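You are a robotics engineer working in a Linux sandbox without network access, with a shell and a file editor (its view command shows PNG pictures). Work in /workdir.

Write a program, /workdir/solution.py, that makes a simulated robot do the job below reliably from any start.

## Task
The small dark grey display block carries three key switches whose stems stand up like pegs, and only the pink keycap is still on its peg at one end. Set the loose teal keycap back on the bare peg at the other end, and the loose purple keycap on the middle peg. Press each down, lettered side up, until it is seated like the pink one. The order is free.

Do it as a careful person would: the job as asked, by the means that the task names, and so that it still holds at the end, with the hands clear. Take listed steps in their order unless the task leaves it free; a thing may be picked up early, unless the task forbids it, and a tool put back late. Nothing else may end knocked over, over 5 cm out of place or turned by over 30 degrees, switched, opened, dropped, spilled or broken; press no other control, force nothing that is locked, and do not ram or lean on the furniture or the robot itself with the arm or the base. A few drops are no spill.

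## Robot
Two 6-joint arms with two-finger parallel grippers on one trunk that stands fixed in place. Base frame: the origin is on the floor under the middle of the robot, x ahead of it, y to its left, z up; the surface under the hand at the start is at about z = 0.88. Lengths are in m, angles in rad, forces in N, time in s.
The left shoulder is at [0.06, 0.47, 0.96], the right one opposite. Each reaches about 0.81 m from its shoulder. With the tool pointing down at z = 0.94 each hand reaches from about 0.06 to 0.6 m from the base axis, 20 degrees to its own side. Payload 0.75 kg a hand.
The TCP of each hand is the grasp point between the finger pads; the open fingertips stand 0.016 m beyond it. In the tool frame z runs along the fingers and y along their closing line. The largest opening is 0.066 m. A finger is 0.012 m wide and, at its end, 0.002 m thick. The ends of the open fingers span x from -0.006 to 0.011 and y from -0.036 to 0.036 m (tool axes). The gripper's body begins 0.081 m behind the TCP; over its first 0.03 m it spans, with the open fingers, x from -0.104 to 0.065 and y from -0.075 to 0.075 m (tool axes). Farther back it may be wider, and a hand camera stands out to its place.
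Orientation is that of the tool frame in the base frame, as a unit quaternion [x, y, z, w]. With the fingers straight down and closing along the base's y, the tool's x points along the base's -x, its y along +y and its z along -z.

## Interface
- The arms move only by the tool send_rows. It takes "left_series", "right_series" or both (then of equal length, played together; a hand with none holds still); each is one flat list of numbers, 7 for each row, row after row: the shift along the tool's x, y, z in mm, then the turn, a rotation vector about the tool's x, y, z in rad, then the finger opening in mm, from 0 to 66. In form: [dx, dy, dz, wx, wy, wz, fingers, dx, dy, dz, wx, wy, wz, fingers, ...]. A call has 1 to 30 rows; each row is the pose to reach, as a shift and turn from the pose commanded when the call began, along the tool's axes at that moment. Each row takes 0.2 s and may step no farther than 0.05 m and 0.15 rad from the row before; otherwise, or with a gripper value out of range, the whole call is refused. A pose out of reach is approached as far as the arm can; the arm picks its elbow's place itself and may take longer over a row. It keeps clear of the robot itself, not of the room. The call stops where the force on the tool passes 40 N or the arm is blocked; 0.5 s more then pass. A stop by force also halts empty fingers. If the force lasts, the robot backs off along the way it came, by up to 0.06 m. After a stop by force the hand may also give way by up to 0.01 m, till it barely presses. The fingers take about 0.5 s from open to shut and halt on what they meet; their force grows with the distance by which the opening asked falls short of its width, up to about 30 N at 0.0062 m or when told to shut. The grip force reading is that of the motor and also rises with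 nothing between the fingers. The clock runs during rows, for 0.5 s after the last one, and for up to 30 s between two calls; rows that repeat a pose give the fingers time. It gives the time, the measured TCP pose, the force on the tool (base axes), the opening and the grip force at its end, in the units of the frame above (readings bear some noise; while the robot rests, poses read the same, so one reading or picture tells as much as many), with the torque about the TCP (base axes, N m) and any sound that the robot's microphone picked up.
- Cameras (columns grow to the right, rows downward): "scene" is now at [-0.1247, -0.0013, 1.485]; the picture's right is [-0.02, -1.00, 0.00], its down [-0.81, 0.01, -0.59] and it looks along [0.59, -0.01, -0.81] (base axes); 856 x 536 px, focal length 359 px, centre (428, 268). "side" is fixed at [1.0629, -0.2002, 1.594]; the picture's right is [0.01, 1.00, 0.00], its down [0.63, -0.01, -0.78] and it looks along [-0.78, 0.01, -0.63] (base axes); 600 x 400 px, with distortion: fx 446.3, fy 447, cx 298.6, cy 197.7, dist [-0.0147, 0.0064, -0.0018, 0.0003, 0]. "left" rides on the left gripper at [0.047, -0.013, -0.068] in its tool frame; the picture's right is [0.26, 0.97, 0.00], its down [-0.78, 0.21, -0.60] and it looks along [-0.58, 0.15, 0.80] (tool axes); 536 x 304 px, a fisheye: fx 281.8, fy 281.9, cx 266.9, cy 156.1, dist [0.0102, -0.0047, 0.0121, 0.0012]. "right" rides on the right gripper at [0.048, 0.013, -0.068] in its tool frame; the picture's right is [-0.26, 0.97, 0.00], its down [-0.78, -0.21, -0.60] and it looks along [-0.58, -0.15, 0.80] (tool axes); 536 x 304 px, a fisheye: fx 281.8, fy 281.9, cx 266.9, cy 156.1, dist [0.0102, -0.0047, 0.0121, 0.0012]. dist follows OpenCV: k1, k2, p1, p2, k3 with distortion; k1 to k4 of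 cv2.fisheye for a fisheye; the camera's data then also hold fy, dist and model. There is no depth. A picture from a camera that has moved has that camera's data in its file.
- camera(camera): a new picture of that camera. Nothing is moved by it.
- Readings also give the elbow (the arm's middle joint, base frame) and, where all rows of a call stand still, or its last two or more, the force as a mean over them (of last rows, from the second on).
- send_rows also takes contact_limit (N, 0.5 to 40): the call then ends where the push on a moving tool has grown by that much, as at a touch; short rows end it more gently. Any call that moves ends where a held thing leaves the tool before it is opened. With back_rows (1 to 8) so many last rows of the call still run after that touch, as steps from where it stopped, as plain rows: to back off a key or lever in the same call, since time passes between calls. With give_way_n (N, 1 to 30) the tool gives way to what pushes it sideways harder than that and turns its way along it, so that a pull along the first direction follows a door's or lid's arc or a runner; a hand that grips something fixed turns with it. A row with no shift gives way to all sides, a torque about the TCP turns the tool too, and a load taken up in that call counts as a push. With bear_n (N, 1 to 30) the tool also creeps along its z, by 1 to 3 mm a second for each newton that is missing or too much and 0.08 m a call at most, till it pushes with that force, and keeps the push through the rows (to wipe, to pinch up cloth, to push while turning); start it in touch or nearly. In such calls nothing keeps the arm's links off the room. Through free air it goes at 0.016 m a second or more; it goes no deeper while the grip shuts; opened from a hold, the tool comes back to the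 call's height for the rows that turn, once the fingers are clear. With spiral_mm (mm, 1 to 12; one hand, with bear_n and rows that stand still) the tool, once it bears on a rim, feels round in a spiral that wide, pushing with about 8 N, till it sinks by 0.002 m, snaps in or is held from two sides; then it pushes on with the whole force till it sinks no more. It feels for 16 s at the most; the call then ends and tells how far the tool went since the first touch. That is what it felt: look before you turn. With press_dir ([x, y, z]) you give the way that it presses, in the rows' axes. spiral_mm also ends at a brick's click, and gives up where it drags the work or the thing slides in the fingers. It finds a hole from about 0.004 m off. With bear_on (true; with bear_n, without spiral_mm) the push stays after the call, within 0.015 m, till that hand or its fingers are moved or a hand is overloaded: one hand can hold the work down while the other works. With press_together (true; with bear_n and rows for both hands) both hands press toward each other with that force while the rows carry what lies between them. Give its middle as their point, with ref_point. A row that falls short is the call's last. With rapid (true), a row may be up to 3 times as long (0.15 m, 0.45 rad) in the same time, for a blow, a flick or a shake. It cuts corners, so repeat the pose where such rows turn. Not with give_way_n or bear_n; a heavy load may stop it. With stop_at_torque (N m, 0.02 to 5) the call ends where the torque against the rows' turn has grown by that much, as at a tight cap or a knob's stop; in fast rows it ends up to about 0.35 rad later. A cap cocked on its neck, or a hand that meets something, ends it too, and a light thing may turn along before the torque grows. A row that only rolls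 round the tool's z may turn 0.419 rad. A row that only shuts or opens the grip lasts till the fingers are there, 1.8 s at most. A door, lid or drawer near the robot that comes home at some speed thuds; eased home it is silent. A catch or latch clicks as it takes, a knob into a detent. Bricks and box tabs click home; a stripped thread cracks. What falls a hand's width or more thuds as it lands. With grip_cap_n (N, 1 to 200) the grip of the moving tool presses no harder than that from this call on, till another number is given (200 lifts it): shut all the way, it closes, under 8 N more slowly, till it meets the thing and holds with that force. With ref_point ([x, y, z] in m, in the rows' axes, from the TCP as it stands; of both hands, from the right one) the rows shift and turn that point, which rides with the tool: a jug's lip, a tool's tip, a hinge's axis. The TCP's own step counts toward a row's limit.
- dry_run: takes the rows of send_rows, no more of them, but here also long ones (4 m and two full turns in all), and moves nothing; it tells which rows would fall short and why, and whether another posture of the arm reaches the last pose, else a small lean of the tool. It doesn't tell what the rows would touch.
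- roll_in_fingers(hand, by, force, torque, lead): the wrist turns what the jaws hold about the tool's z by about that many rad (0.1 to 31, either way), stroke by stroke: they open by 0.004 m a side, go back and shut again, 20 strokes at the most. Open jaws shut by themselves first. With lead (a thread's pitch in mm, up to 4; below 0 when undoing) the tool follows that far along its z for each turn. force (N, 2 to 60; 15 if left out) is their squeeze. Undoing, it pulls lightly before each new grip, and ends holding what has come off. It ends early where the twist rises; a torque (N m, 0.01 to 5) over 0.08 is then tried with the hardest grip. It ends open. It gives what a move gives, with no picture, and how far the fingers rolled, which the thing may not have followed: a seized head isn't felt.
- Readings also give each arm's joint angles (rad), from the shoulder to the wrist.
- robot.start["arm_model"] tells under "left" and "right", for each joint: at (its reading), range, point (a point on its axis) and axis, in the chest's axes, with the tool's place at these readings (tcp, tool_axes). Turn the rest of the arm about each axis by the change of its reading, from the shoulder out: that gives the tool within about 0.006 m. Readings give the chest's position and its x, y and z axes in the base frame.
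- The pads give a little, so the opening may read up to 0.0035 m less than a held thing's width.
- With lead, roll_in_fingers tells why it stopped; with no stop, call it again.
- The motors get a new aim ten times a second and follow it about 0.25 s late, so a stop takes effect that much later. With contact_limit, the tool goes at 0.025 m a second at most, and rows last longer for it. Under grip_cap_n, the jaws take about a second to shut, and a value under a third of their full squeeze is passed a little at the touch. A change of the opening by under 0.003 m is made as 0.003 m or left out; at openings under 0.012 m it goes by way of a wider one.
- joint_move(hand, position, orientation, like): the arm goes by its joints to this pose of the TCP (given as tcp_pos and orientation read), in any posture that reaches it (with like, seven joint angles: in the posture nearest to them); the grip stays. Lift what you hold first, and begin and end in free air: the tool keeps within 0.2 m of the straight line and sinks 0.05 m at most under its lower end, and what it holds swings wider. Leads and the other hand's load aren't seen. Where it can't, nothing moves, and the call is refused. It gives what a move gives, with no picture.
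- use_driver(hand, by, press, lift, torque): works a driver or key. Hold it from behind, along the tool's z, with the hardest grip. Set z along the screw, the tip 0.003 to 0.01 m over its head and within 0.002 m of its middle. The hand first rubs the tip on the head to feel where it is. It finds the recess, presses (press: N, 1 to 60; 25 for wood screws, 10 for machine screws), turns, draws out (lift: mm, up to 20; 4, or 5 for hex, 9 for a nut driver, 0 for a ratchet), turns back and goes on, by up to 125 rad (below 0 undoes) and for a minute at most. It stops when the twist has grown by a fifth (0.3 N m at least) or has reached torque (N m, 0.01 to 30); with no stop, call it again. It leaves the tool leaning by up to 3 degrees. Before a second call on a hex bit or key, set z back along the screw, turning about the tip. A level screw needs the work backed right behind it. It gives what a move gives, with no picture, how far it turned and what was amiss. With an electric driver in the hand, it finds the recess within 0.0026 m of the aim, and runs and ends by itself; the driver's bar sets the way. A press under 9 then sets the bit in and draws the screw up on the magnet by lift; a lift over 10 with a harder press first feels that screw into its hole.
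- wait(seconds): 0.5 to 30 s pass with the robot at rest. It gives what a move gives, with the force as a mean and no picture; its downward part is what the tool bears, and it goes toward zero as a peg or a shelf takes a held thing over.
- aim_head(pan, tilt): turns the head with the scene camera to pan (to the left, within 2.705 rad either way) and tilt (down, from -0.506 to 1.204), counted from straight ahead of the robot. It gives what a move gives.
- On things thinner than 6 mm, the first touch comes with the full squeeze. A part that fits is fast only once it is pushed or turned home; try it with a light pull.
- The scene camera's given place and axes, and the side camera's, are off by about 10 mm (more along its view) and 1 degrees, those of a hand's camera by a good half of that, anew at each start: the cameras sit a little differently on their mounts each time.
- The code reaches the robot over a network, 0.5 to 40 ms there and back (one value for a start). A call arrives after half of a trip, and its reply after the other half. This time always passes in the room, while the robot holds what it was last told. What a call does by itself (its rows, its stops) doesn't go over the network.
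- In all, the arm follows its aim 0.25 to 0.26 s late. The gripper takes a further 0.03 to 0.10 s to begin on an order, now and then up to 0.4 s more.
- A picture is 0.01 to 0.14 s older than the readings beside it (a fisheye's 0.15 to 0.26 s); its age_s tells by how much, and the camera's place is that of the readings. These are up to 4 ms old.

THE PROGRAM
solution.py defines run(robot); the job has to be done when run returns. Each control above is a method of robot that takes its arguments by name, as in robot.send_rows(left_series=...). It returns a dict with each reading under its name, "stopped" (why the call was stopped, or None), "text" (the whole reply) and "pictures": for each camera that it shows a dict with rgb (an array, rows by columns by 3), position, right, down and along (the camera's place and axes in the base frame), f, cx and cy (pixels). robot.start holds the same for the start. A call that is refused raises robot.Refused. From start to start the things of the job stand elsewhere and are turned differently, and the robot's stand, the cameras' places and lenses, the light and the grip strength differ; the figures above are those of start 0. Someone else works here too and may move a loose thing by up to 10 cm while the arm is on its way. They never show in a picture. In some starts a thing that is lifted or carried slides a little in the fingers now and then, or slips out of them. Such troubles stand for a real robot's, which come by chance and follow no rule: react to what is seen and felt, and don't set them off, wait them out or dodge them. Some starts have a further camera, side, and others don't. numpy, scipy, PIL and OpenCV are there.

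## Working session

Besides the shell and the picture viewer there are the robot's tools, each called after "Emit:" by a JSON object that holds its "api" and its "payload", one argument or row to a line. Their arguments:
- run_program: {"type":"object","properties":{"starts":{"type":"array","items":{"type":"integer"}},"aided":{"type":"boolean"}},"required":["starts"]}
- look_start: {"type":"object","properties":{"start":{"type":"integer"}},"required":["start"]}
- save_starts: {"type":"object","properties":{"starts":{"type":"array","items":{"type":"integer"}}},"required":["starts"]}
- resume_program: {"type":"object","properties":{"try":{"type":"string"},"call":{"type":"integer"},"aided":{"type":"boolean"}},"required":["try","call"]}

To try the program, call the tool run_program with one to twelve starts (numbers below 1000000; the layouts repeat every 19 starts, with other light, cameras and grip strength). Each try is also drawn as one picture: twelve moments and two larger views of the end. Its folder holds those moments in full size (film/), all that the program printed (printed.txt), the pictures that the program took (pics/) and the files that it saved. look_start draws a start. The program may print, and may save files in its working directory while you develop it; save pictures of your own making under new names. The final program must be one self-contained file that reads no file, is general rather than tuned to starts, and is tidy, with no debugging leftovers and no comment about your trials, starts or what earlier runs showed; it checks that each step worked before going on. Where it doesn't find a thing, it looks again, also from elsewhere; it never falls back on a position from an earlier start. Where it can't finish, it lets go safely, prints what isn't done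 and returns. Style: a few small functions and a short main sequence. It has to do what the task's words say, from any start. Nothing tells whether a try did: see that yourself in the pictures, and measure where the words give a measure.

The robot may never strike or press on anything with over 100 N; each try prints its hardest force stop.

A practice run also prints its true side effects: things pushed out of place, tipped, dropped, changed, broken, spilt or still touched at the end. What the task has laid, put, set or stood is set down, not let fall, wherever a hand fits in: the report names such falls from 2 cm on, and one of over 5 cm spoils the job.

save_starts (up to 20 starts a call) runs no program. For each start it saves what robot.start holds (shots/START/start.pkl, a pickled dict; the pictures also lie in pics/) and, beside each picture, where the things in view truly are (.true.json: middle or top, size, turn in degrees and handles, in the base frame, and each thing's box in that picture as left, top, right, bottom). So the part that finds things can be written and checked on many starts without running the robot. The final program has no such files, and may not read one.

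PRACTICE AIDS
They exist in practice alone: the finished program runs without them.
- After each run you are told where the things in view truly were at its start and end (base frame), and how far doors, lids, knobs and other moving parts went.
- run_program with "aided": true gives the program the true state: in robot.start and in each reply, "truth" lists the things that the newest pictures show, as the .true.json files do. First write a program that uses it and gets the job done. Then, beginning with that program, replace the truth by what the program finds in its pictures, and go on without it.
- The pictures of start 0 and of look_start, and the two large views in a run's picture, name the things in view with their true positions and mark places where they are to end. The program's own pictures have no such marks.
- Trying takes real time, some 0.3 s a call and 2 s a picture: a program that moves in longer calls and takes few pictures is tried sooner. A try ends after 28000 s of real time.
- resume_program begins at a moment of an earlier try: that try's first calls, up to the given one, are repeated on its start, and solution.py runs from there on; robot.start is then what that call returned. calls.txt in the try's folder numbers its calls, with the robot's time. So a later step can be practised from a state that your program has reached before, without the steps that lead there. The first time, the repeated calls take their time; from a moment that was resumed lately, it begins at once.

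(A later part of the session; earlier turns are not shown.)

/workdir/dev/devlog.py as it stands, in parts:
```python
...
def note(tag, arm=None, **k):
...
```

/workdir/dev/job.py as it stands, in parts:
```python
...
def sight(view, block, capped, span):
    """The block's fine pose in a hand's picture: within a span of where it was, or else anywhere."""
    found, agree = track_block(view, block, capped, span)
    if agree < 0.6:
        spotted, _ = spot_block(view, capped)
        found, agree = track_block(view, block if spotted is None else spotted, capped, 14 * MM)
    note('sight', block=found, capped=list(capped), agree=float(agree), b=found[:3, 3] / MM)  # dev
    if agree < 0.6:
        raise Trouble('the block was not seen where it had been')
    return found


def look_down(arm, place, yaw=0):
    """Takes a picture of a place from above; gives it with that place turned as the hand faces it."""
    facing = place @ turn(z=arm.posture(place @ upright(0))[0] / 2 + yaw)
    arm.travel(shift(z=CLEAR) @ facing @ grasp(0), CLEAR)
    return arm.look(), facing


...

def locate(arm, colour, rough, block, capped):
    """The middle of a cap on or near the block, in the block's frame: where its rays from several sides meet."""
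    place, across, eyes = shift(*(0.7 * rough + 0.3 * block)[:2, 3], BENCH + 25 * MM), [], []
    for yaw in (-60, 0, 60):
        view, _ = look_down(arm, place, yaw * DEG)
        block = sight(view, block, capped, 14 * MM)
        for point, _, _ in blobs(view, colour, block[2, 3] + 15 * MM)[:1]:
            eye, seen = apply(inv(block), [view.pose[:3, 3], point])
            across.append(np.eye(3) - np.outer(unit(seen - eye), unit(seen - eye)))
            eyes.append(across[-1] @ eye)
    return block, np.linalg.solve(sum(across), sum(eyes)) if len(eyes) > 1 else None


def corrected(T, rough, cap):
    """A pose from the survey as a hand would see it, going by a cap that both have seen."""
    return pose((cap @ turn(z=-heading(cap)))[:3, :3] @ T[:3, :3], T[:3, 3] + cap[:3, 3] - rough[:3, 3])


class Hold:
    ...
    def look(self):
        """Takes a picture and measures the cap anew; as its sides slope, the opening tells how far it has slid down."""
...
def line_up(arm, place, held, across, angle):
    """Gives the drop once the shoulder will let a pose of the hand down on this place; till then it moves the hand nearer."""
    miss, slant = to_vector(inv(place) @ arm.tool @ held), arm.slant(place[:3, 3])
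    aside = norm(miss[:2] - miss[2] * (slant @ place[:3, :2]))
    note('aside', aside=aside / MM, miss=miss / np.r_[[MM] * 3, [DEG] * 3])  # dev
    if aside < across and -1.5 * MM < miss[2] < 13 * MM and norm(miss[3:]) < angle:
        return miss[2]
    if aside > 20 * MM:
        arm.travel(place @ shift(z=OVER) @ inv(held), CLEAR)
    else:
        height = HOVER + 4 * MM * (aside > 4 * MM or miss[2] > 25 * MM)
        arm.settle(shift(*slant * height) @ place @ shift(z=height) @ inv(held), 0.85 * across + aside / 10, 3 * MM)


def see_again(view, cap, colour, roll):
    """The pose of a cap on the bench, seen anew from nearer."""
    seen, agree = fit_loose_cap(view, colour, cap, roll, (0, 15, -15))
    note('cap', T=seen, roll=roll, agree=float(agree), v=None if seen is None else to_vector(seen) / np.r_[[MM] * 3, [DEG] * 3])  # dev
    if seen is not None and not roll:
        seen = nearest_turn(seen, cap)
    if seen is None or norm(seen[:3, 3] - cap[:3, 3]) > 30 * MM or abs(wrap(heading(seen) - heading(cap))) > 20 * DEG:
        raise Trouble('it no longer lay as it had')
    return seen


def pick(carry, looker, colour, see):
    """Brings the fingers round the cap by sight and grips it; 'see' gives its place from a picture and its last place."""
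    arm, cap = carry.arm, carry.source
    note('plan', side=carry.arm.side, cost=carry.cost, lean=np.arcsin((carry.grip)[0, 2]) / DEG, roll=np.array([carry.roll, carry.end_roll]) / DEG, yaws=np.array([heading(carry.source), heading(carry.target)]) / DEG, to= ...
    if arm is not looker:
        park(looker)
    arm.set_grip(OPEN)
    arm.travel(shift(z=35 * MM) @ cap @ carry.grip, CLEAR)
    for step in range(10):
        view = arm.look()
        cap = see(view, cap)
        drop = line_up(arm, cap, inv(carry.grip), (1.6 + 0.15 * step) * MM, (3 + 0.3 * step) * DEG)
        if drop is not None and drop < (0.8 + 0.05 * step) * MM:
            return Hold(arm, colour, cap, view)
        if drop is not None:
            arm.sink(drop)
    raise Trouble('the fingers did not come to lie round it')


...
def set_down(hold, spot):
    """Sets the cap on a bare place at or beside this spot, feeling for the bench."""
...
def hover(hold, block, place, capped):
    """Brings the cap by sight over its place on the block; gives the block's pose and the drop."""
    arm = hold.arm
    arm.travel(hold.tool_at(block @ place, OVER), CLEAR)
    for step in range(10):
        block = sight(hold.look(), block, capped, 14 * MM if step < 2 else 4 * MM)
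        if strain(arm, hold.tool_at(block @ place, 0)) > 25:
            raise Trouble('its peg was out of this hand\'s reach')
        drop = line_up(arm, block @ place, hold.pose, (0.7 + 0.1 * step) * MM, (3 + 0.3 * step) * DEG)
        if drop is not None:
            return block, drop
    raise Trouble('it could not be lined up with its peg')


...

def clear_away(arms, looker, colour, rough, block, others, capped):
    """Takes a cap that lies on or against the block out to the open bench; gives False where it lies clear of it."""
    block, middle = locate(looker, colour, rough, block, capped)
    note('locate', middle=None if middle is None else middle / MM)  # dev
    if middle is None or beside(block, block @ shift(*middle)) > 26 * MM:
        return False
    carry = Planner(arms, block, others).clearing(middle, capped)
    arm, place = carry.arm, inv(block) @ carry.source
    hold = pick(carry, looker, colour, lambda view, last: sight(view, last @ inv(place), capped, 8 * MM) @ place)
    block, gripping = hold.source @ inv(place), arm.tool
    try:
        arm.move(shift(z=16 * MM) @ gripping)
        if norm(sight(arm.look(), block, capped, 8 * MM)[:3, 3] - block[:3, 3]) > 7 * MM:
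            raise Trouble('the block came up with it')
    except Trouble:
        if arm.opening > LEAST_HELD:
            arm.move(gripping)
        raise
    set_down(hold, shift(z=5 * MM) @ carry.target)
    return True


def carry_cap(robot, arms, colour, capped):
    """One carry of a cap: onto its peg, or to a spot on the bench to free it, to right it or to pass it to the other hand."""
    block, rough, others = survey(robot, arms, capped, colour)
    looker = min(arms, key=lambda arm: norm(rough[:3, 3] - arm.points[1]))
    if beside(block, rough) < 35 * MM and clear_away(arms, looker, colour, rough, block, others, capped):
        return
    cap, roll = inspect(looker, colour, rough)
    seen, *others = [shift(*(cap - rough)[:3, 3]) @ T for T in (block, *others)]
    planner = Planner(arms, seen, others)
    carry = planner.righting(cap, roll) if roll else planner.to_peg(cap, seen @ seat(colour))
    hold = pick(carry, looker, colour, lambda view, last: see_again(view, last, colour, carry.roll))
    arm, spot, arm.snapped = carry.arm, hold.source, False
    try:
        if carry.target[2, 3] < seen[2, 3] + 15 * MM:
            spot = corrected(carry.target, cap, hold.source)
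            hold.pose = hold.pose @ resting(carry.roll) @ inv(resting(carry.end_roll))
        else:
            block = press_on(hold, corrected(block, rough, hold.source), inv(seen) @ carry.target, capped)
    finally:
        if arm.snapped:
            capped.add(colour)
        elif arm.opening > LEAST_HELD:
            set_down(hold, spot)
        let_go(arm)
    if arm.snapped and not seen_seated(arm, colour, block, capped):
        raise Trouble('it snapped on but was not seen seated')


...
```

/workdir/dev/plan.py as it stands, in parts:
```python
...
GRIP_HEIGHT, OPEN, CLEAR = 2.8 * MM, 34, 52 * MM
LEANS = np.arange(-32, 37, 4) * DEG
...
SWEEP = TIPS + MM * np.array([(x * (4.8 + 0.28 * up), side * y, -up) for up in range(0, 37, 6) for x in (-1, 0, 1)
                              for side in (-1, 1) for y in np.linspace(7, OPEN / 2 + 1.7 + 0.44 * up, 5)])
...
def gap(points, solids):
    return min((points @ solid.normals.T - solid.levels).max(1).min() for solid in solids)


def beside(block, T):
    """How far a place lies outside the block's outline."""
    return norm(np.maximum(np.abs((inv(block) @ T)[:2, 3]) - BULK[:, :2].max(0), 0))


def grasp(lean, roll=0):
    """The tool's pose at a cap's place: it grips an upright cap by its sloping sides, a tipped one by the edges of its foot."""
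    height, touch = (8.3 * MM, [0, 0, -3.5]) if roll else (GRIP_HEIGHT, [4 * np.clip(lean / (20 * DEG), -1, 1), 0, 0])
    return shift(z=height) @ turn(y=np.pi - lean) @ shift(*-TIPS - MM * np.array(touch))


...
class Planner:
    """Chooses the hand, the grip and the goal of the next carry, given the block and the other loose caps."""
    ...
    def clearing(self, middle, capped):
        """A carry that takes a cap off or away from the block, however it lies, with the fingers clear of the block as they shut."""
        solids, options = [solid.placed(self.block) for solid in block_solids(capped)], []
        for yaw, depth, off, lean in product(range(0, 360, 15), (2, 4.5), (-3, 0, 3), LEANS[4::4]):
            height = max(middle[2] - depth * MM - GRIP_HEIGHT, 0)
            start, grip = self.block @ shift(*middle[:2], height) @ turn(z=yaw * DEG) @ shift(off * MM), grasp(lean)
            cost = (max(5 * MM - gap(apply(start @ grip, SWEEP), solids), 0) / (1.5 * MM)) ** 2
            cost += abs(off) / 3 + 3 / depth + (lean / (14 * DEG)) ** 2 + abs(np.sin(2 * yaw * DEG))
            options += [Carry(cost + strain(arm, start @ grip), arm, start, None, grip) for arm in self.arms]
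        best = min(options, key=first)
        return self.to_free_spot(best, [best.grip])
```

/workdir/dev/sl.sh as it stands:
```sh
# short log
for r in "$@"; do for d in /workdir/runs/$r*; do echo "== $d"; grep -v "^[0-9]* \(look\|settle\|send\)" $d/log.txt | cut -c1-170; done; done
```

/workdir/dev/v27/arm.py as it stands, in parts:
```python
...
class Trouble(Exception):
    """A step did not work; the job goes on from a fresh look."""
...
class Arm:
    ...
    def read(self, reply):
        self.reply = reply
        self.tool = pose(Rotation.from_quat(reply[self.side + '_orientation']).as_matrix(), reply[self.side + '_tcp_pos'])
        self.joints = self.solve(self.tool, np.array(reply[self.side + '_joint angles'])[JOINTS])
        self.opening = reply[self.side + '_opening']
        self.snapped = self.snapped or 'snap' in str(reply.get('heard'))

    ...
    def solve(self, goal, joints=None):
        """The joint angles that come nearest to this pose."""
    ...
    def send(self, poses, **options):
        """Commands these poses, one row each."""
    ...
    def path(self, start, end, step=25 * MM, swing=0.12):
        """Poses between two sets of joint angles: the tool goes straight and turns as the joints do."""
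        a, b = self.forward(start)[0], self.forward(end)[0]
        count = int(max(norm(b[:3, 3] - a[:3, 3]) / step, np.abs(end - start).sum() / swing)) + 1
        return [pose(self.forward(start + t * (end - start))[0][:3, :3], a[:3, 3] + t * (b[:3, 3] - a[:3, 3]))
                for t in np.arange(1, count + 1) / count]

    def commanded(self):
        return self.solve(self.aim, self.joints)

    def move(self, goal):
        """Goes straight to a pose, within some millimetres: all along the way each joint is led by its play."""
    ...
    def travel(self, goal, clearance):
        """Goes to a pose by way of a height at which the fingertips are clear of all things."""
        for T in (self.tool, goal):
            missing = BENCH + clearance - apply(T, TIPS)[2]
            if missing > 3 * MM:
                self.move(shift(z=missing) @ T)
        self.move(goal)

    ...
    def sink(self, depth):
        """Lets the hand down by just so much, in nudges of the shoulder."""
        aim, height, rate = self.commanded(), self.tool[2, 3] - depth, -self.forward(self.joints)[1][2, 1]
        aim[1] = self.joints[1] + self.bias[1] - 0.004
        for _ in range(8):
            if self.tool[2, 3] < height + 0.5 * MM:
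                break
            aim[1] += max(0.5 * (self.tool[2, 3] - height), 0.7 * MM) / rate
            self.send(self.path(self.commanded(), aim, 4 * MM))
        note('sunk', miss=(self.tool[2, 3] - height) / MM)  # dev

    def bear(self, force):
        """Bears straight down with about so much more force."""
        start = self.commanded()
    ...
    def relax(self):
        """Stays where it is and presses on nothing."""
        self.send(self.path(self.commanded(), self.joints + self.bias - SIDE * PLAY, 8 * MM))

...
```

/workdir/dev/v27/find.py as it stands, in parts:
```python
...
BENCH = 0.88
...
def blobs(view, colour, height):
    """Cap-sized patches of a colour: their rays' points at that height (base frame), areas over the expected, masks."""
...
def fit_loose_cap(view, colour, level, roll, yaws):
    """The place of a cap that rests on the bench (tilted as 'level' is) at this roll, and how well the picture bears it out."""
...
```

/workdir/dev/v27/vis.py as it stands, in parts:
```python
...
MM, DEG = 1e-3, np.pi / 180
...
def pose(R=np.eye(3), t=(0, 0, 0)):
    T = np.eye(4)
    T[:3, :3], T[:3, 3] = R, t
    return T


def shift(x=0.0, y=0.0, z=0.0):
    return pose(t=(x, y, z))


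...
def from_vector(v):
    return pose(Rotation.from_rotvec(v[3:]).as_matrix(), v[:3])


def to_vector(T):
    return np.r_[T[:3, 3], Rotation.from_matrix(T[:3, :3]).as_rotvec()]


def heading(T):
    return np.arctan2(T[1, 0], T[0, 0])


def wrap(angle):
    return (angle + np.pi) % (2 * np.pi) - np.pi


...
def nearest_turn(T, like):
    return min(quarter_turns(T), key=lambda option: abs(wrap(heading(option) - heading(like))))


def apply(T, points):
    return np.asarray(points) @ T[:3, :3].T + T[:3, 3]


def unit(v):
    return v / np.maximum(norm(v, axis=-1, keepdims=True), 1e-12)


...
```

Emit:
{"api": "run_program", "payload": {
  "starts": [0,1,2,4,5,6]
}}

```text
start 0: the program ran to its end; ended at 529 s after 295 calls; force stops 0; side effects: none; picture: runs/031_start0/film.png
truly, at the start (base frame, m): keycap display block middle [0.481, 0.041, 0.893], turned -86.0 degrees; index card middle [0.43, -0.85, 0.88], turned -86.0 degrees; keycap middle [0.45, 0.2, 0.884], turned -90.0 degrees; blue-stem key switch middle [0.596, -0.59, 0.892], turned -71.0 degrees; keycap middle [0.483, 0.009, 0.911], turned -86.0 degrees; brown-stem key switch middle [0.597, -0.548, 0.892], turned -96.0 degrees; keycap middle [0.43, -0.02, 0.884], turned -90.0 degrees; red-stem key switch middle [0.597, -0.515, 0.892], turned -66.0 degrees; switch tray middle [0.615, -0.55, 0.889], turned -88.0 degrees; blue-stem key switch middle [0.635, -0.587, 0.892], turned -69.0 degrees; brown-stem key switch middle [0.634, -0.55, 0.892], turned -66.0 degrees; red-stem key switch middle [0.635, -0.512, 0.892], turned -91.0 degrees; ink pad middle [0.404, -1.01, 0.887], turned -90.0 degrees; parts scale middle [0.65, -0.86, 0.889], turned -90.0 degrees; blue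 test key middle [0.6, -0.408, 0.915], slid to -0.0 (shut 0.0, open 0.004); ink pad lid middle [0.477, -1.01, 0.882], turned to 180.0 degrees (shut 0.0, open 180.0)
truly, at the end (base frame, m): keycap display block middle [0.481, 0.041, 0.893], turned -87.0 degrees; yellow test key middle [0.6, -0.36, 0.915], slid to -0.0 (shut 0.0, open 0.004); green test key middle [0.6, -0.384, 0.915], slid to -0.0 (shut 0.0, open 0.004); red test key middle [0.6, -0.336, 0.915], slid to -0.0 (shut 0.0, open 0.004); blue test key middle [0.6, -0.408, 0.915], slid to -0.0 (shut 0.0, open 0.004); key tester middle [0.63, -0.38, 0.894], turned -90.0 degrees; red-stem key switch middle [0.597, -0.515, 0.892], turned -66.0 degrees; key tester switch middle [0.648, -0.424, 0.908], turned to 9.0 degrees (shut 9.0, open -9.0); brown-stem key switch middle [0.597, -0.548, 0.892], turned -96.0 degrees; red-stem key switch middle [0.635, -0.512, 0.892], turned -91.0 degrees; switch tray middle [0.615, -0.55, 0.889], turned -88.0 degrees; keycap middle [0.481, 0.041, 0.911], turned -82.0 degrees; keycap middle [0.512, 0.071, 0.884], turned -85.0 degrees; blue-stem key switch middle [0.596, -0.59, 0.892], turned -71.0 degrees; brown-stem key switch middle [0.634, -0.55, 0.892], turned -66.0 degrees; keycap middle [0.483, 0.009, 0.911], turned -87.0 degrees
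truly, parts that move: blue test key slides from 0 (shut) to 4 (open) mm: -0 at the start, -0 to -0 on the way, -0 at the end; ink pad lid turns from 0 (shut) to 180 (open) degrees: 180 at the start, 180 to 180 on the way, 180 at the end; green test key slides from 0 (shut) to 4 (open) mm: -0 at the start, -0 to -0 on the way, -0 at the end; yellow test key slides from 0 (shut) to 4 (open) mm: -0 at the start, -0 to -0 on the way, -0 at the end; red test key slides from 0 (shut) to 4 (open) mm: -0 at the start, -0 to -0 on the way, -0 at the end; key tester switch turns from 9 (shut) to -9 (open) degrees: 9 at the start, 9 to 9 on the way, 9 at the end
Not done: the teal cap; the block was not seen where it had been.

start 1: the program ran to its end; ended at 1600 s after 1393 calls; force stops 0; side effects: none; picture: runs/031_start1/film.png
truly, at the start (base frame, m): keycap display block middle [0.319, 0.061, 0.893], turned -79.0 degrees; keycap middle [0.325, 0.03, 0.911], turned -79.0 degrees; keycap middle [0.38, -0.07, 0.884], turned -90.0 degrees; keycap middle [0.4, 0.15, 0.884], turned -90.0 degrees; divider strip middle [0.65, 0.193, 0.881], turned -91.0 degrees; red test key middle [0.55, -0.386, 0.915], slid to -0.0 (shut 0.0, open 0.004)
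truly, at the end (base frame, m): keycap display block middle [0.326, 0.046, 0.893], turned -83.0 degrees; red test key middle [0.55, -0.386, 0.915], slid to -0.0 (shut 0.0, open 0.004); yellow test key middle [0.55, -0.41, 0.915], slid to -0.0 (shut 0.0, open 0.004); green test key middle [0.55, -0.434, 0.915], slid to -0.0 (shut 0.0, open 0.004); blue test key middle [0.55, -0.458, 0.915], slid to -0.0 (shut 0.0, open 0.004); key tester middle [0.58, -0.43, 0.894], turned -90.0 degrees; key tester switch middle [0.598, -0.474, 0.908], turned to 9.0 degrees (shut 9.0, open -9.0); keycap middle [0.342, 0.068, 0.9], turned -96.0 degrees; red-stem key switch middle [0.584, -0.562, 0.892], turned -91.0 degrees; keycap middle [0.326, 0.046, 0.911], turned -84.0 degrees; switch tray middle [0.565, -0.6, 0.889], turned -88.0 degrees; blue-stem key switch middle [0.546, -0.64, 0.892], turned -71.0 degrees; keycap middle [0.33, 0.014, 0.911], turned -83.0 degrees; aluminium offcut middle [0.502, 0.615, 0.881], turned -26.0 degrees; five-light frame plate middle [0.664, 0.39, 0.882], turned -91.0 degrees
truly, parts that move: red test key slides from 0 (shut) to 4 (open) mm: -0 at the start, -0 to -0 on the way, -0 at the end; blue test key slides from 0 (shut) to 4 (open) mm: -0 at the start, -0 to -0 on the way, -0 at the end; yellow test key slides from 0 (shut) to 4 (open) mm: -0 at the start, -0 to -0 on the way, -0 at the end; green test key slides from 0 (shut) to 4 (open) mm: -0 at the start, -0 to -0 on the way, -0 at the end; key tester switch turns from 9 (shut) to -9 (open) degrees: 9 at the start, 9 to 9 on the way, 9 at the end
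Not done: the teal cap; the block was not seen where it had been.

start 2: the program ran to its end; ended at 1077 s after 743 calls; force stops 0; side effects: none; picture: runs/031_start2/film.png
truly, at the start (base frame, m): keycap display block middle [0.308, 0.07, 0.893], turned -149.0 degrees; keycap middle [0.4, 0.15, 0.884], turned -90.0 degrees; keycap middle [0.281, 0.054, 0.911], turned -149.0 degrees; keycap middle [0.38, -0.07, 0.884], turned -90.0 degrees; divider strip middle [0.65, 0.193, 0.881], turned -91.0 degrees; five-light frame plate middle [0.664, 0.39, 0.882], turned -91.0 degrees; number-pad switch plate middle [0.7, 0.044, 0.881], turned -89.0 degrees; red test key middle [0.55, -0.386, 0.915], slid to -0.0 (shut 0.0, open 0.004)
truly, at the end (base frame, m): keycap display block middle [0.308, 0.071, 0.893], turned -149.0 degrees; red test key middle [0.55, -0.386, 0.915], slid to -0.0 (shut 0.0, open 0.004); yellow test key middle [0.55, -0.41, 0.915], slid to -0.0 (shut 0.0, open 0.004); green test key middle [0.55, -0.434, 0.915], slid to -0.0 (shut 0.0, open 0.004); blue test key middle [0.55, -0.458, 0.915], slid to -0.0 (shut 0.0, open 0.004); key tester middle [0.58, -0.43, 0.894], turned -90.0 degrees; keycap middle [0.335, 0.087, 0.911], turned -148.0 degrees; key tester switch middle [0.598, -0.474, 0.908], turned to 9.0 degrees (shut 9.0, open -9.0); keycap middle [0.308, 0.071, 0.911], turned -149.0 degrees; red-stem key switch middle [0.547, -0.565, 0.892], turned -66.0 degrees; keycap middle [0.28, 0.054, 0.911], turned -149.0 degrees; aluminium offcut middle [0.502, 0.615, 0.881], turned -26.0 degrees; brown-stem key switch middle [0.547, -0.598, 0.892], turned -96.0 degrees; red-stem key switch middle [0.584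, -0.562, 0.892], turned -91.0 degrees; five-light frame plate middle [0.664, 0.39, 0.882], turned -91.0 degrees; switch tray middle [0.565, -0.6, 0.889], turned -88.0 degrees
truly, parts that move: red test key slides from 0 (shut) to 4 (open) mm: -0 at the start, -0 to -0 on the way, -0 at the end; yellow test key slides from 0 (shut) to 4 (open) mm: -0 at the start, -0 to -0 on the way, -0 at the end; green test key slides from 0 (shut) to 4 (open) mm: -0 at the start, -0 to -0 on the way, -0 at the end; blue test key slides from 0 (shut) to 4 (open) mm: -0 at the start, -0 to -0 on the way, -0 at the end; key tester switch turns from 9 (shut) to -9 (open) degrees: 9 at the start, 9 to 9 on the way, 9 at the end

start 4: the program ran to its end; ended at 549 s after 393 calls; force stops 0; side effects: none; picture: runs/031_start4/film.png
truly, at the start (base frame, m): keycap display block middle [0.478, 0.11, 0.893], turned 67.0 degrees; keycap middle [0.38, -0.07, 0.884], turned -90.0 degrees; keycap middle [0.4, 0.15, 0.884], turned -90.0 degrees; keycap middle [0.491, 0.139, 0.911], turned 67.0 degrees; divider strip middle [0.65, 0.193, 0.881], turned -91.0 degrees
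truly, at the end (base frame, m): keycap display block middle [0.478, 0.112, 0.893], turned 67.0 degrees; red test key middle [0.55, -0.386, 0.915], slid to -0.0 (shut 0.0, open 0.004); yellow test key middle [0.55, -0.41, 0.915], slid to -0.0 (shut 0.0, open 0.004); green test key middle [0.55, -0.434, 0.915], slid to -0.0 (shut 0.0, open 0.004); blue test key middle [0.55, -0.458, 0.915], slid to -0.0 (shut 0.0, open 0.004); key tester middle [0.58, -0.43, 0.894], turned -90.0 degrees; keycap middle [0.491, 0.142, 0.911], turned 67.0 degrees; keycap middle [0.478, 0.112, 0.911], turned 67.0 degrees; key tester switch middle [0.598, -0.474, 0.908], turned to 9.0 degrees (shut 9.0, open -9.0); keycap middle [0.466, 0.083, 0.911], turned 68.0 degrees; aluminium offcut middle [0.502, 0.615, 0.881], turned -26.0 degrees; five-light frame plate middle [0.664, 0.39, 0.882], turned -91.0 degrees; red-stem key switch middle [0.584, -0.562, 0.892], turned -91.0 degrees; switch tray middle [0.565, -0.6, 0.889], turned -88.0 degrees; blue-stem key switch middle [0.546, -0.64, 0.892], turned -71.0 degrees; divider strip middle [0.65, 0.193, 0.881], turned -91.0 degrees
truly, parts that move: red test key slides from 0 (shut) to 4 (open) mm: -0 at the start, -0 to -0 on the way, -0 at the end; yellow test key slides from 0 (shut) to 4 (open) mm: -0 at the start, -0 to -0 on the way, -0 at the end; green test key slides from 0 (shut) to 4 (open) mm: -0 at the start, -0 to -0 on the way, -0 at the end; blue test key slides from 0 (shut) to 4 (open) mm: -0 at the start, -0 to -0 on the way, -0 at the end; key tester switch turns from 9 (shut) to -9 (open) degrees: 9 at the start, 9 to 9 on the way, 9 at the end

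start 5: the program ran to its end; ended at 499 s after 342 calls; force stops 0; side effects: none; picture: runs/031_start5/film.png
truly, at the start (base frame, m): keycap display block middle [0.295, 0.033, 0.893], turned -64.0 degrees; keycap middle [0.4, 0.1, 0.884], turned -90.0 degrees; keycap middle [0.309, 0.004, 0.911], turned -64.0 degrees; keycap middle [0.38, -0.12, 0.884], turned -90.0 degrees; divider strip middle [0.65, 0.143, 0.881], turned -91.0 degrees; five-light frame plate middle [0.664, 0.34, 0.882], turned -91.0 degrees; number-pad switch plate middle [0.7, -0.006, 0.881], turned -89.0 degrees
truly, at the end (base frame, m): keycap display block middle [0.295, 0.034, 0.893], turned -64.0 degrees; red test key middle [0.55, -0.436, 0.915], slid to -0.0 (shut 0.0, open 0.004); yellow test key middle [0.55, -0.46, 0.915], slid to -0.0 (shut 0.0, open 0.004); key tester middle [0.58, -0.48, 0.894], turned -90.0 degrees; aluminium offcut middle [0.502, 0.565, 0.881], turned -26.0 degrees; keycap middle [0.281, 0.062, 0.911], turned -64.0 degrees; keycap middle [0.295, 0.034, 0.911], turned -64.0 degrees; five-light frame plate middle [0.664, 0.34, 0.882], turned -91.0 degrees; red-stem key switch middle [0.547, -0.615, 0.892], turned -66.0 degrees; keycap middle [0.309, 0.005, 0.911], turned -64.0 degrees; brown-stem key switch middle [0.547, -0.648, 0.892], turned -96.0 degrees; switch tray middle [0.565, -0.65, 0.889], turned -88.0 degrees; finished parts tray middle [0.57, 0.65, 0.89], turned -87.0 degrees; blue-stem key switch middle [0.546, -0.69, 0.892], turned -71.0 degrees; divider strip middle [0.65, 0.143, 0.881], turned -91.0 degrees; short base plate middle [0.707, -0.186, 0.881], turned -91.0 degrees
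truly, parts that move: red test key slides from 0 (shut) to 4 (open) mm: -0 at the start, -0 to -0 on the way, -0 at the end; yellow test key slides from 0 (shut) to 4 (open) mm: -0 at the start, -0 to -0 on the way, -0 at the end; green test key slides from 0 (shut) to 4 (open) mm: -0 at the start, -0 to -0 on the way, -0 at the end; blue test key slides from 0 (shut) to 4 (open) mm: -0 at the start, -0 to -0 on the way, -0 at the end; key tester switch turns from 9 (shut) to -9 (open) degrees: 9 at the start, 9 to 9 on the way, 9 at the end

start 6: the program ran to its end; ended at 540 s after 373 calls; force stops 0; side effects: none; picture: runs/031_start6/film.png
truly, at the start (base frame, m): keycap display block middle [0.274, 0.002, 0.893], turned -33.0 degrees; keycap middle [0.301, -0.016, 0.911], turned -33.0 degrees; keycap middle [0.4, 0.15, 0.884], turned -90.0 degrees; keycap middle [0.38, -0.07, 0.884], turned -90.0 degrees; divider strip middle [0.65, 0.193, 0.881], turned -91.0 degrees; five-light frame plate middle [0.664, 0.39, 0.882], turned -91.0 degrees; number-pad switch plate middle [0.7, 0.044, 0.881], turned -89.0 degrees; red test key middle [0.55, -0.386, 0.915], slid to -0.0 (shut 0.0, open 0.004); aluminium offcut middle [0.502, 0.615, 0.881], turned -26.0 degrees; yellow test key middle [0.55, -0.41, 0.915], slid to -0.0 (shut 0.0, open 0.004)
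truly, at the end (base frame, m): keycap display block middle [0.274, 0.003, 0.893], turned -34.0 degrees; red test key middle [0.55, -0.386, 0.915], slid to -0.0 (shut 0.0, open 0.004); yellow test key middle [0.55, -0.41, 0.915], slid to -0.0 (shut 0.0, open 0.004); green test key middle [0.55, -0.434, 0.915], slid to -0.0 (shut 0.0, open 0.004); blue test key middle [0.55, -0.458, 0.915], slid to -0.0 (shut 0.0, open 0.004); key tester middle [0.58, -0.43, 0.894], turned -90.0 degrees; key tester switch middle [0.598, -0.474, 0.908], turned to 9.0 degrees (shut 9.0, open -9.0); five-light frame plate middle [0.664, 0.39, 0.882], turned -91.0 degrees; red-stem key switch middle [0.584, -0.562, 0.892], turned -91.0 degrees; keycap middle [0.301, -0.014, 0.911], turned -34.0 degrees; switch tray middle [0.565, -0.6, 0.889], turned -88.0 degrees; keycap middle [0.248, 0.021, 0.911], turned -34.0 degrees; blue-stem key switch middle [0.546, -0.64, 0.892], turned -71.0 degrees; keycap middle [0.274, 0.003, 0.911], turned -34.0 degrees; divider strip middle [0.65, 0.193, 0.881], turned -91.0 degrees
truly, parts that move: red test key slides from 0 (shut) to 4 (open) mm: -0 at the start, -0 to -0 on the way, -0 at the end; yellow test key slides from 0 (shut) to 4 (open) mm: -0 at the start, -0 to -0 on the way, -0 at the end; green test key slides from 0 (shut) to 4 (open) mm: -0 at the start, -0 to -0 on the way, -0 at the end; blue test key slides from 0 (shut) to 4 (open) mm: -0 at the start, -0 to -0 on the way, -0 at the end; key tester switch turns from 9 (shut) to -9 (open) degrees: 9 at the start, 9 to 9 on the way, 9 at the end
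```

```bash
cd /workdir/dev; python3 res.py 031 | sed 's/TROUBLE/T/g; s/the block was not seen where it had been}/NOBLOCK/g; s/the fingers did not come to lie round it}/NOROUND/g; s/it was not seen lying flat where it had been}/NOFLAT/g; s/dropped on purpose}//g; s/(left hand): the held thing/SLIP/g; s/(right hand): the held thing/SLIP/g; s/the fingers did not close on it}/NOCLOSE/g' | cut -c1-1300
```

```text
031_start0 | 10:l c2.2 l12 DROP3,p:[-26,31,4] T@77  T@89 NOBLOCK T@101 NOBLOCK T@113 NOBLOCK | 121:l c8.0 l24 snapped(p5,a4,F10) chk 0.74 0.91 0.3/4.0 T@207 NOBLOCK T@219 NOBLOCK T@231 NOBLOCK T@243 NOBLOCK T@255 NOBLOCK T@267 NOBLOCK T@279 NOBLOCK T@291 NOBLOCK T@303 NOBLOCK T@315 NOBLOCK T@327 NOBLOCK T@339 NOBLOCK
031_start1 | 10:l c0.4 l0 DROP2,p:[-30,12,28] T@67  locate[-25,16,16] | 81:l c12.2 l-16 relay T@197 NOROUND locate[-25,16,16] | 213:l c12.2 l-16 relay T@323 NOROUND locate[-25,16,16] | 339:l c13.0 l-16 relay T@462 NOROUND | 471:r c3.8 l16 snapped(p4,a4,F10) chk 0.86 0.89 0.5/1.1 locate[-25,17,16] | 551:l c13.6 l-16 relay T@669 NOROUND locate[-25,16,16] | 685:l c13.5 l-16 relay T@801 NOROUND locate[-25,17,15] | 817:l c15.0 l-16 relay T@933 NOROUND locate[-25,16,16] | 949:l c13.9 l-16 relay T@1061 NOROUND locate[-25,17,15] | 1077:l c15.3 l32 relay T@1193 NOROUND locate[-25,17,15] | 1209:l c14.7 l-16 relay T@1326 NOROUND locate[-25,16,16] | 1342:l c13.6 l-16 relay T@1451 NOROUND locate[-22,17,16] | 1467:l c13.7 l-16 relay T@1584 NOROUND locate[-19,18,16] | 1603:l c12.8 l-16 relay T@1670 NOROUND T@1681 NOBLOCK T@1695 NOBLOCK T@1708 NOBLOCK
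031_start2 | 10:l c0.1 l0 DROP0,p:[-29,-0,30] T@57  locate[-16,1,24] | 71:l c1.8 l0 relay | 115:l c12.0 l4 ROLL T@184 NOROUND | 194:l c7.5 l24 ROLL T@237 it no longer lay as it had} | 245:r c5.5 l20 T@276 row 30 SLIP  | 286:l c12.1 l-4 ROLL T@348 NOROUND | 359:l c12.1 l-4 ROLL | 437:l c0.9 l24 ROLL T@462 row 1 SLIP  | 474:l c12.0 l4 ROLL T@533 NOROUND | 543:l c12.0 l4 ROLL T@600 row 2 SLIP  | 612:r c2.2 l36 ROLL | 686:r c1.0 l-20 ROLL | 734:l c0.5 l0 snapped(p3,a4,F10) chk 0.93 0.9 0.8/1.2 | 808:l c2.3 l8 DROP3,p:[-61,6,4] T@880  locate[-62,6,3] | 894:l c1.3 l0 relay T@939 row 10 SLIP  | 949:l c0.2 l0 snapped(p4,a4,F10) chk 0.85 0.85 0.7/4.1
031_start4 | 10:l c2.4 l8 DROP2,p:[-26,-12,28] T@92  locate[-28,-17,17] | 107:l c11.7 l16 relay | 155:l c1.5 l12 snapped(p5,a3,F10) chk 0.85 0.79 1.4/1.5 | 232:r c1.2 l8 relay | 308:l c0.8 l8 DROP2,p:[-1,-7,28] T@400  locate[-0,-8,24] | 415:l c9.7 l16 relay | 463:l c0.5 l4 snapped(p3,a3,F10) chk 0.86 0.76 0.6/1.9
031_start5 | 10:l c0.6 l0 DROP0,p:[-31,-2,30] T@76  locate[-30,-2,27] | 91:l c2.8 l0 relay | 133:l c0.4 l0 snapped(p3,a3,F10) chk 0.95 0.92 1.0/0.7 | 194:r c1.2 l8 DROP0,p:[-2,-2,30] T@239  locate[1,-9,24] | 254:l c7.4 l-16 relay T@284 row 3 SLIP  locate[7,-5,24] | 304:l c5.1 l16 relay | 354:l c0.6 l0 T@379 row 3 SLIP  | 386:l c0.6 l0 snapped(p4,a2,F10) chk 0.89 0.94 1.6/1.0
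031_start6 | 10:l c0.9 l0 DROP2,p:[-34,-7,28] T@95  locate[-34,-9,25] | 110:l c4.0 l16 relay | 165:l c0.2 l0 snapped(p3,a2,F10) chk 0.82 0.78 1.7/3.7 | 218:r c0.1 l0 T@305 NOROUND | 313:r c0.1 l0 DROP2,p:[-0,10,28] T@381  locate[1,9,23] | 397:r c9.8 l16 relay | 447:l c0.7 l0 snapped(p4,a2,F10) chk 0.83 0.83 1.1/0.5
```

```bash
cd /workdir/dev; sh sl.sh 031_start0 | awk '$1>76 && $1<102' | cut -c1-120; echo; sh sl.sh 031_start1 | awk '$1>68 && $1<198' | grep -v sight | cut -c1-130; echo;  sh sl.sh 031_start2 | awk '$1>108 && $1<240' | cut -c1-150; echo;  sh sl.sh 031_start6 | awk '$1>217 && $1<306' | grep -v " cap " | cut -c1-130
```

```text
77 trouble {what: dropped on purpose}
81 survey {block: [0.5, 0.05, 0.88, -0.0, -0.0, -1.47], caps: {purple: [0.444, -0.013], teal: [0.535, 0.078]}}
85 sight {agree: 0.87, b: [485.48, 52.71, 869.48]}
88 sight {agree: 0.0, b: [485.48, 52.71, 869.48]}
89 trouble {what: the block was not seen where it had been}
93 survey {block: [0.5, 0.05, 0.88, -0.0, -0.0, -1.52], caps: {purple: [0.444, -0.013], teal: [0.535, 0.078]}}
97 sight {agree: 0.84, b: [485.72, 52.73, 869.68]}
100 sight {agree: 0.0, b: [485.72, 52.73, 869.68]}
101 trouble {what: the block was not seen where it had been}

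70 survey {block: [0.31, 0.07, 0.88, -0.0, 0.0, -1.36], caps: {teal: [0.331, 0.101], purple: [0.37, -0.058]}}
80 locate {middle: [-25.99, 16.84, 16.54]}
81 plan {side: left, cost: 12.16, lean: -16.0, roll: [0.0, 0.0], yaws: [11.73, 0.0], to: [383.37, 90.0, 877.65]}
86 aside {aside: 5.46, miss: [2.73, 0.43, 36.14, -0.8, 0.13, 0.23]}
91 aside {aside: 1.56, miss: [2.27, -1.27, 11.88, -0.2, 0.18, 0.21]}
100 sunk {miss: 1.38}
103 aside {aside: 1.2, miss: [1.19, 0.28, 1.47, 1.02, 0.92, 0.16]}
112 sunk {miss: 1.47}
115 aside {aside: 1.2, miss: [1.21, 0.22, 1.51, 1.13, 0.93, 0.13]}
124 sunk {miss: 1.81}
127 aside {aside: 1.2, miss: [1.21, 0.22, 1.51, 1.18, 0.92, 0.16]}
136 sunk {miss: 1.51}
139 aside {aside: 1.19, miss: [1.22, 0.19, 1.54, 1.26, 1.01, 0.17]}
148 sunk {miss: 1.54}
151 aside {aside: 1.18, miss: [1.22, 0.15, 1.49, 1.21, 1.01, 0.19]}
160 sunk {miss: 1.09}
163 aside {aside: 1.17, miss: [1.22, 0.12, 1.52, 1.26, 1.11, 0.23]}
172 sunk {miss: 1.52}
175 aside {aside: 1.19, miss: [1.24, 0.13, 1.51, 1.24, 1.04, 0.21]}
184 sunk {miss: 1.51}
187 aside {aside: 1.19, miss: [1.23, 0.14, 1.48, 1.27, 1.23, 0.21]}
196 sunk {miss: 1.48}
197 trouble {what: the fingers did not come to lie round it}

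109 survey {block: [0.31, 0.07, 0.88, 0.0, 0.0, -2.62], caps: {purple: [0.382, -0.073], teal: [0.378, 0.032]}}
112 cap {T: None, roll: 0, agree: 0.0, v: None}
113 cap {T: None, roll: 3.14, agree: 0.0, v: None}
114 cap {roll: 1.86, agree: 0.91, v: [370.07, 27.92, 888.51, -1.79, -3.59, 139.07]}
115 plan {side: left, cost: 12.04, lean: 4.0, roll: [-106.4, -106.4], yaws: [-40.89, -135.0], to: [370.0, 30.0, 888.36]}
120 cap {roll: -1.86, agree: 0.94, v: [370.74, 27.56, 885.83, 0.77, -3.88, -42.44]}
121 aside {aside: 3.25, miss: [2.17, 0.95, 35.3, 1.22, 2.91, 1.33]}
125 cap {roll: -1.86, agree: 0.78, v: [371.31, 28.65, 883.09, -0.26, 0.71, -41.99]}
126 aside {aside: 1.13, miss: [1.5, -1.5, 11.86, 2.82, -3.53, -0.57]}
134 cap {roll: -1.86, agree: 0.78, v: [373.61, 26.18, 881.6, -4.86, -4.01, -43.11]}
135 aside {aside: 2.58, miss: [-1.31, 0.12, 8.83, 2.7, 6.03, 1.34]}
139 cap {roll: -1.86, agree: 0.7, v: [371.47, 29.0, 883.71, -0.75, 0.83, -41.37]}
140 aside {aside: 3.06, miss: [3.95, -0.38, 6.47, -1.83, -5.79, -1.76]}
144 cap {roll: -1.86, agree: 0.72, v: [373.11, 27.53, 878.87, -0.92, 3.25, -40.41]}
145 aside {aside: 2.81, miss: [-1.1, -0.76, 11.6, 0.99, -2.21, -1.1]}
149 cap {roll: -1.86, agree: 0.87, v: [375.6, 26.99, 877.16, -2.08, -0.27, -42.84]}
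150 aside {aside: 3.51, miss: [-1.19, -2.4, 11.11, -0.09, 3.62, 2.71]}
158 cap {roll: -1.86, agree: 0.64, v: [375.61, 29.67, 880.33, 0.38, 3.7, -39.07]}
159 aside {aside: 1.42, miss: [2.07, -0.89, 5.74, -0.89, -4.48, -4.01]}
165 cap {roll: -1.86, agree: 0.88, v: [376.15, 28.68, 880.16, -2.46, -0.37, -39.52]}
166 aside {aside: 1.39, miss: [0.54, 0.63, 10.35, 1.42, 4.77, 0.42]}
171 sunk {miss: -1.55}
173 cap {roll: -1.86, agree: 0.67, v: [379.55, 28.79, 875.59, -0.16, -0.5, -39.07]}
174 aside {aside: 4.59, miss: [-3.93, -1.36, 3.27, -0.5, 5.55, -0.1]}
180 cap {roll: -1.86, agree: 0.69, v: [375.24, 29.63, 879.95, 0.0, 4.09, -39.45]}
181 aside {aside: 4.29, miss: [4.8, 1.31, 5.5, 1.64, -4.05, 0.44]}
184 trouble {what: the fingers did not come to lie round it}
188 survey {block: [0.31, 0.07, 0.88, 0.0, 0.0, -2.62], caps: {purple: [0.382, -0.072], teal: [0.381, 0.034]}}
191 cap {T: None, roll: 0, agree: 0.0, v: None}
192 cap {T: None, roll: 3.14, agree: 0.0, v: None}
193 cap {roll: 1.86, agree: 1.0, v: [373.89, 30.06, 884.65, 1.81, -2.25, 140.33]}
194 plan {side: left, cost: 7.45, lean: 24.0, roll: [-106.4, -50.4], yaws: [-39.63, 0.0], to: [370.0, 150.0, 884.5]}
199 cap {roll: -1.86, agree: 0.85, v: [373.48, 29.67, 883.45, -1.25, 0.38, -38.71]}
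200 aside {aside: 5.52, miss: [-0.47, 0.17, 35.36, 2.6, 1.97, -0.67]}
208 cap {roll: -1.86, agree: 0.72, v: [373.67, 30.81, 884.29, -0.88, -1.03, -37.26]}
209 aside {aside: 1.28, miss: [2.42, -1.52, 12.15, -1.01, 1.14, -1.24]}
215 sunk {miss: -1.15}
217 cap {roll: -1.86, agree: 0.65, v: [375.17, 30.08, 882.09, -1.52, 1.09, -38.1]}
218 aside {aside: 2.51, miss: [-1.91, -1.64, -0.16, 0.83, 0.78, -0.68]}
222 cap {roll: -1.86, agree: 0.72, v: [374.4, 31.19, 883.83, -1.23, -0.74, -35.51]}
223 aside {aside: 0.89, miss: [1.37, 0.21, 4.35, -0.54, 1.78, -2.69]}
229 sunk {miss: -0.45}
231 cap {roll: -1.86, agree: 0.7, v: [377.02, 29.39, 882.71, -3.47, -3.84, -37.19]}
232 aside {aside: 2.01, miss: [-1.84, -0.61, 0.62, 0.47, 5.82, -0.79]}
236 cap {T: None, roll: -1.86, agree: 0.0, v: None}
237 trouble {what: it no longer lay as it had}

218 plan {side: right, cost: 0.15, lean: 0.0, roll: [0.0, 0.0], yaws: [1.83, 57.0], to: [276.29, 1.98, 904.67]}
224 aside {aside: 6.52, miss: [2.39, -2.18, 35.17, 0.54, -0.21, -0.44]}
231 aside {aside: 2.93, miss: [4.03, 0.34, 13.37, 0.15, 0.14, 0.01]}
238 aside {aside: 0.69, miss: [0.95, 0.17, 6.86, -0.55, 0.3, -0.01]}
247 sunk {miss: 0.86}
250 aside {aside: 0.34, miss: [0.04, -0.22, 0.99, -0.38, 0.32, 0.35]}
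257 sunk {miss: -1.61}
260 aside {aside: 1.24, miss: [-0.71, -1.34, -1.82, -0.78, 1.11, 0.38]}
267 aside {aside: 1.59, miss: [-0.09, 0.22, 10.61, 0.1, -0.1, -0.53]}
272 sunk {miss: -0.79}
275 aside {aside: 0.75, miss: [-0.28, -0.95, -1.78, -1.31, 0.58, -0.0]}
280 aside {aside: 0.55, miss: [0.2, 0.39, 6.16, -0.03, 0.53, -0.06]}
288 sunk {miss: -0.44}
291 aside {aside: 0.39, miss: [-0.58, -0.54, -2.62, -0.86, 1.49, 0.0]}
296 aside {aside: 0.67, miss: [0.53, 0.12, 6.46, 0.01, -0.36, 0.18]}
304 sunk {miss: -0.64}
305 trouble {what: the fingers did not come to lie round it}
```

```bash
cd /workdir/dev; python3 - <<'EOF'
s=open('job.py').read()
def rep(a,b,c=1):
    global s
    assert s.count(a)>=1,a
    s=s.replace(a,b)
rep('''within a span of where it was, or else anywhere."""''','''within a span of where it was, or else anywhere; None where it isn't seen."""''')
rep("""    if agree < 0.6:
        raise Trouble('the block was not seen where it had been')
    return found
""","""    return found if agree >= 0.6 else None
""")
rep("def look_down(arm, place, yaw=0):","def look_down(arm, place, yaw=0, aside=0):")
rep("arm.travel(shift(z=CLEAR) @ facing @ grasp(0), CLEAR)","arm.travel(facing @ shift(0, aside, CLEAR) @ grasp(0), CLEAR)")
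a=s.index("def locate("); b=s.index("def corrected(")
s=s[:a]+'''def locate(arm, colour, rough, block, capped):
    """The block's pose and, in its frame, the middle of a cap on or near it: where its rays from several sides meet."""
    place, across, eyes = shift(*(0.6 * rough + 0.4 * block)[:2, 3], BENCH + 20 * MM), [], []
    for yaw, aside in ((-50, -55), (-50, 55), (0, 0), (50, -55), (50, 55)):
        view, _ = look_down(arm, place, yaw * DEG, aside * MM)
        found, patches = sight(view, block, capped, 14 * MM), blobs(view, colour, BENCH + 15 * MM)
        if found is not None and patches:
            block, (eye, point) = found, apply(inv(found), [view.pose[:3, 3], patches[0][0]])
            across.append(np.eye(3) - np.outer(unit(point - eye), unit(point - eye)))
            eyes.append(across[-1] @ eye)
    return block, np.linalg.solve(sum(across), sum(eyes)) if len(eyes) > 1 else None


'''+s[b:]
rep("-1.5 * MM < miss[2] < 13 * MM","-3 * MM < miss[2] < 13 * MM")
a=s.index("def see_again("); b=s.index("def pick(")
s=s[:a]+'''def see_again(view, cap, colour, roll):
    """The pose of a cap on the bench, seen anew from nearer; a tipped cap shows less, so each picture counts for half."""
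    seen, agree = fit_loose_cap(view, colour, cap, roll, (0, 15, -15))
    note('cap', T=seen, roll=roll, agree=float(agree), v=None if seen is None else to_vector(seen) / np.r_[[MM] * 3, [DEG] * 3])  # dev
    if seen is None and roll and any(norm(point - cap[:3, 3]) < 12 * MM for point, _, _ in blobs(view, colour, cap[2, 3] + 6 * MM)):
        return cap
    if seen is not None and not roll:
        seen = nearest_turn(seen, cap)
    if seen is None or norm(seen[:3, 3] - cap[:3, 3]) > 30 * MM or abs(wrap(heading(seen) - heading(cap))) > 20 * DEG:
        raise Trouble('it no longer lay as it had')
    return cap @ from_vector(to_vector(inv(cap) @ seen) / 2) if roll else seen


'''+s[b:]
rep("def pick(carry, looker, colour, see):","def pick(carry, looker, colour, see, slack):")
rep("""(1.6 + 0.15 * step) * MM, (3 + 0.3 * step) * DEG)
        if drop is not None and drop < (0.8 + 0.05 * step) * MM:""","""slack * (1.6 + 0.15 * step) * MM, slack * (3 + 0.3 * step) * DEG)
        if drop is not None and drop < slack * (0.6 + 0.12 * step) * MM:""")
rep("""        block = sight(hold.look(), block, capped, 14 * MM if step < 2 else 4 * MM)
""","""        block = sight(hold.look(), block, capped, 14 * MM if step < 2 else 4 * MM)
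        if block is None:
            raise Trouble('the block was not seen where it had been')
""")
a=s.index("def clear_away("); b=s.index("def carry_cap(")
s=s[:a]+'''def clear_away(arms, looker, colour, rough, block, others, capped):
    """Takes a cap that lies on or against the block out to the open bench; gives False where it lies clear of it."""
    block, middle = locate(looker, colour, rough, block, capped)
    note('locate', middle=None if middle is None else middle / MM)  # dev
    if middle is None or beside(block, block @ shift(*middle)) > 26 * MM:
        return False
    carry = Planner(arms, block, others).clearing(middle, capped)
    arm, place = carry.arm, inv(block) @ carry.source

    def see(view, last):
        found = sight(view, last @ inv(place), capped, 8 * MM)
        return last if found is None else found @ place

    hold = pick(carry, looker, colour, see, 1.5)
    gripping = arm.tool
    arm.move(shift(z=16 * MM) @ gripping)
    if norm(see(arm.look(), hold.source)[:3, 3] - hold.source[:3, 3]) > 8 * MM:
        arm.move(gripping)
        raise Trouble('the block came up with it')
    set_down(hold, shift(z=5 * MM) @ carry.target)
    return True


'''+s[b:]
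rep("see_again(view, last, colour, carry.roll))","see_again(view, last, colour, roll and carry.roll), 1.5 if roll else 1)")
rep("roll and carry.roll","carry.roll")
open('job.py','w').write(s)

s=open('plan.py').read()
rep("product(range(0, 360, 15), (2, 4.5), (-3, 0, 3), LEANS[4::4])","product(range(0, 360, 15), (0, 2, 4.5), (-3, 0, 3), LEANS[4::4])")
rep("""            cost = (max(5 * MM - gap(apply(start @ grip, SWEEP), solids), 0) / (1.5 * MM)) ** 2
            cost += abs(off) / 3 + 3 / depth +""","""            cost = (max(5 * MM - gap(apply(start @ grip, SWEEP), solids), 0) / (1.7 * MM)) ** 3
            cost += abs(off) / 3 + 6 / (depth + 1) +""")
open('plan.py','w').write(s)
s=open('arm.py').read()
rep("""        for _ in range(8):
            if self.tool[2, 3] < height + 0.5 * MM:
                break
            aim[1] += max(0.5 * (self.tool[2, 3] - height), 0.7 * MM) / rate
            self.send(self.path(self.commanded(), aim, 4 * MM))
        note('sunk', miss=(self.tool[2, 3] - height) / MM)  # dev
""","""        for _ in range(8):
            aim[1] += max(0.5 * (self.tool[2, 3] - height), 0.7 * MM) / rate
            self.send(self.path(self.commanded(), aim, 4 * MM))
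            if self.tool[2, 3] < height + 0.5 * MM:
                break
        else:
            self.relax()
        note('sunk', miss=(self.tool[2, 3] - height) / MM)  # dev
""")
open('arm.py','w').write(s)
EOF
sh b.sh dev r3; cat > rs.sh <<'EOF'
python3 /workdir/dev/res.py "$@" | sed 's/TROUBLE/T/g; s/the block was not seen where it had been}/NOBLOCK/g; s/the fingers did not come to lie round it}/NOROUND/g; s/it was not seen lying flat where it had been}/NOFLAT/g; s/dropped on purpose}//g; s/(left hand): the held thing/SLIP/g; s/(right hand): the held thing/SLIP/g; s/the fingers did not close on it}/NOCLOSE/g; s/it no longer lay as it had}/MOVED/g; s/snapped/S/g' | cut -c1-1100
EOF
```

```text
1188 solution.py
```

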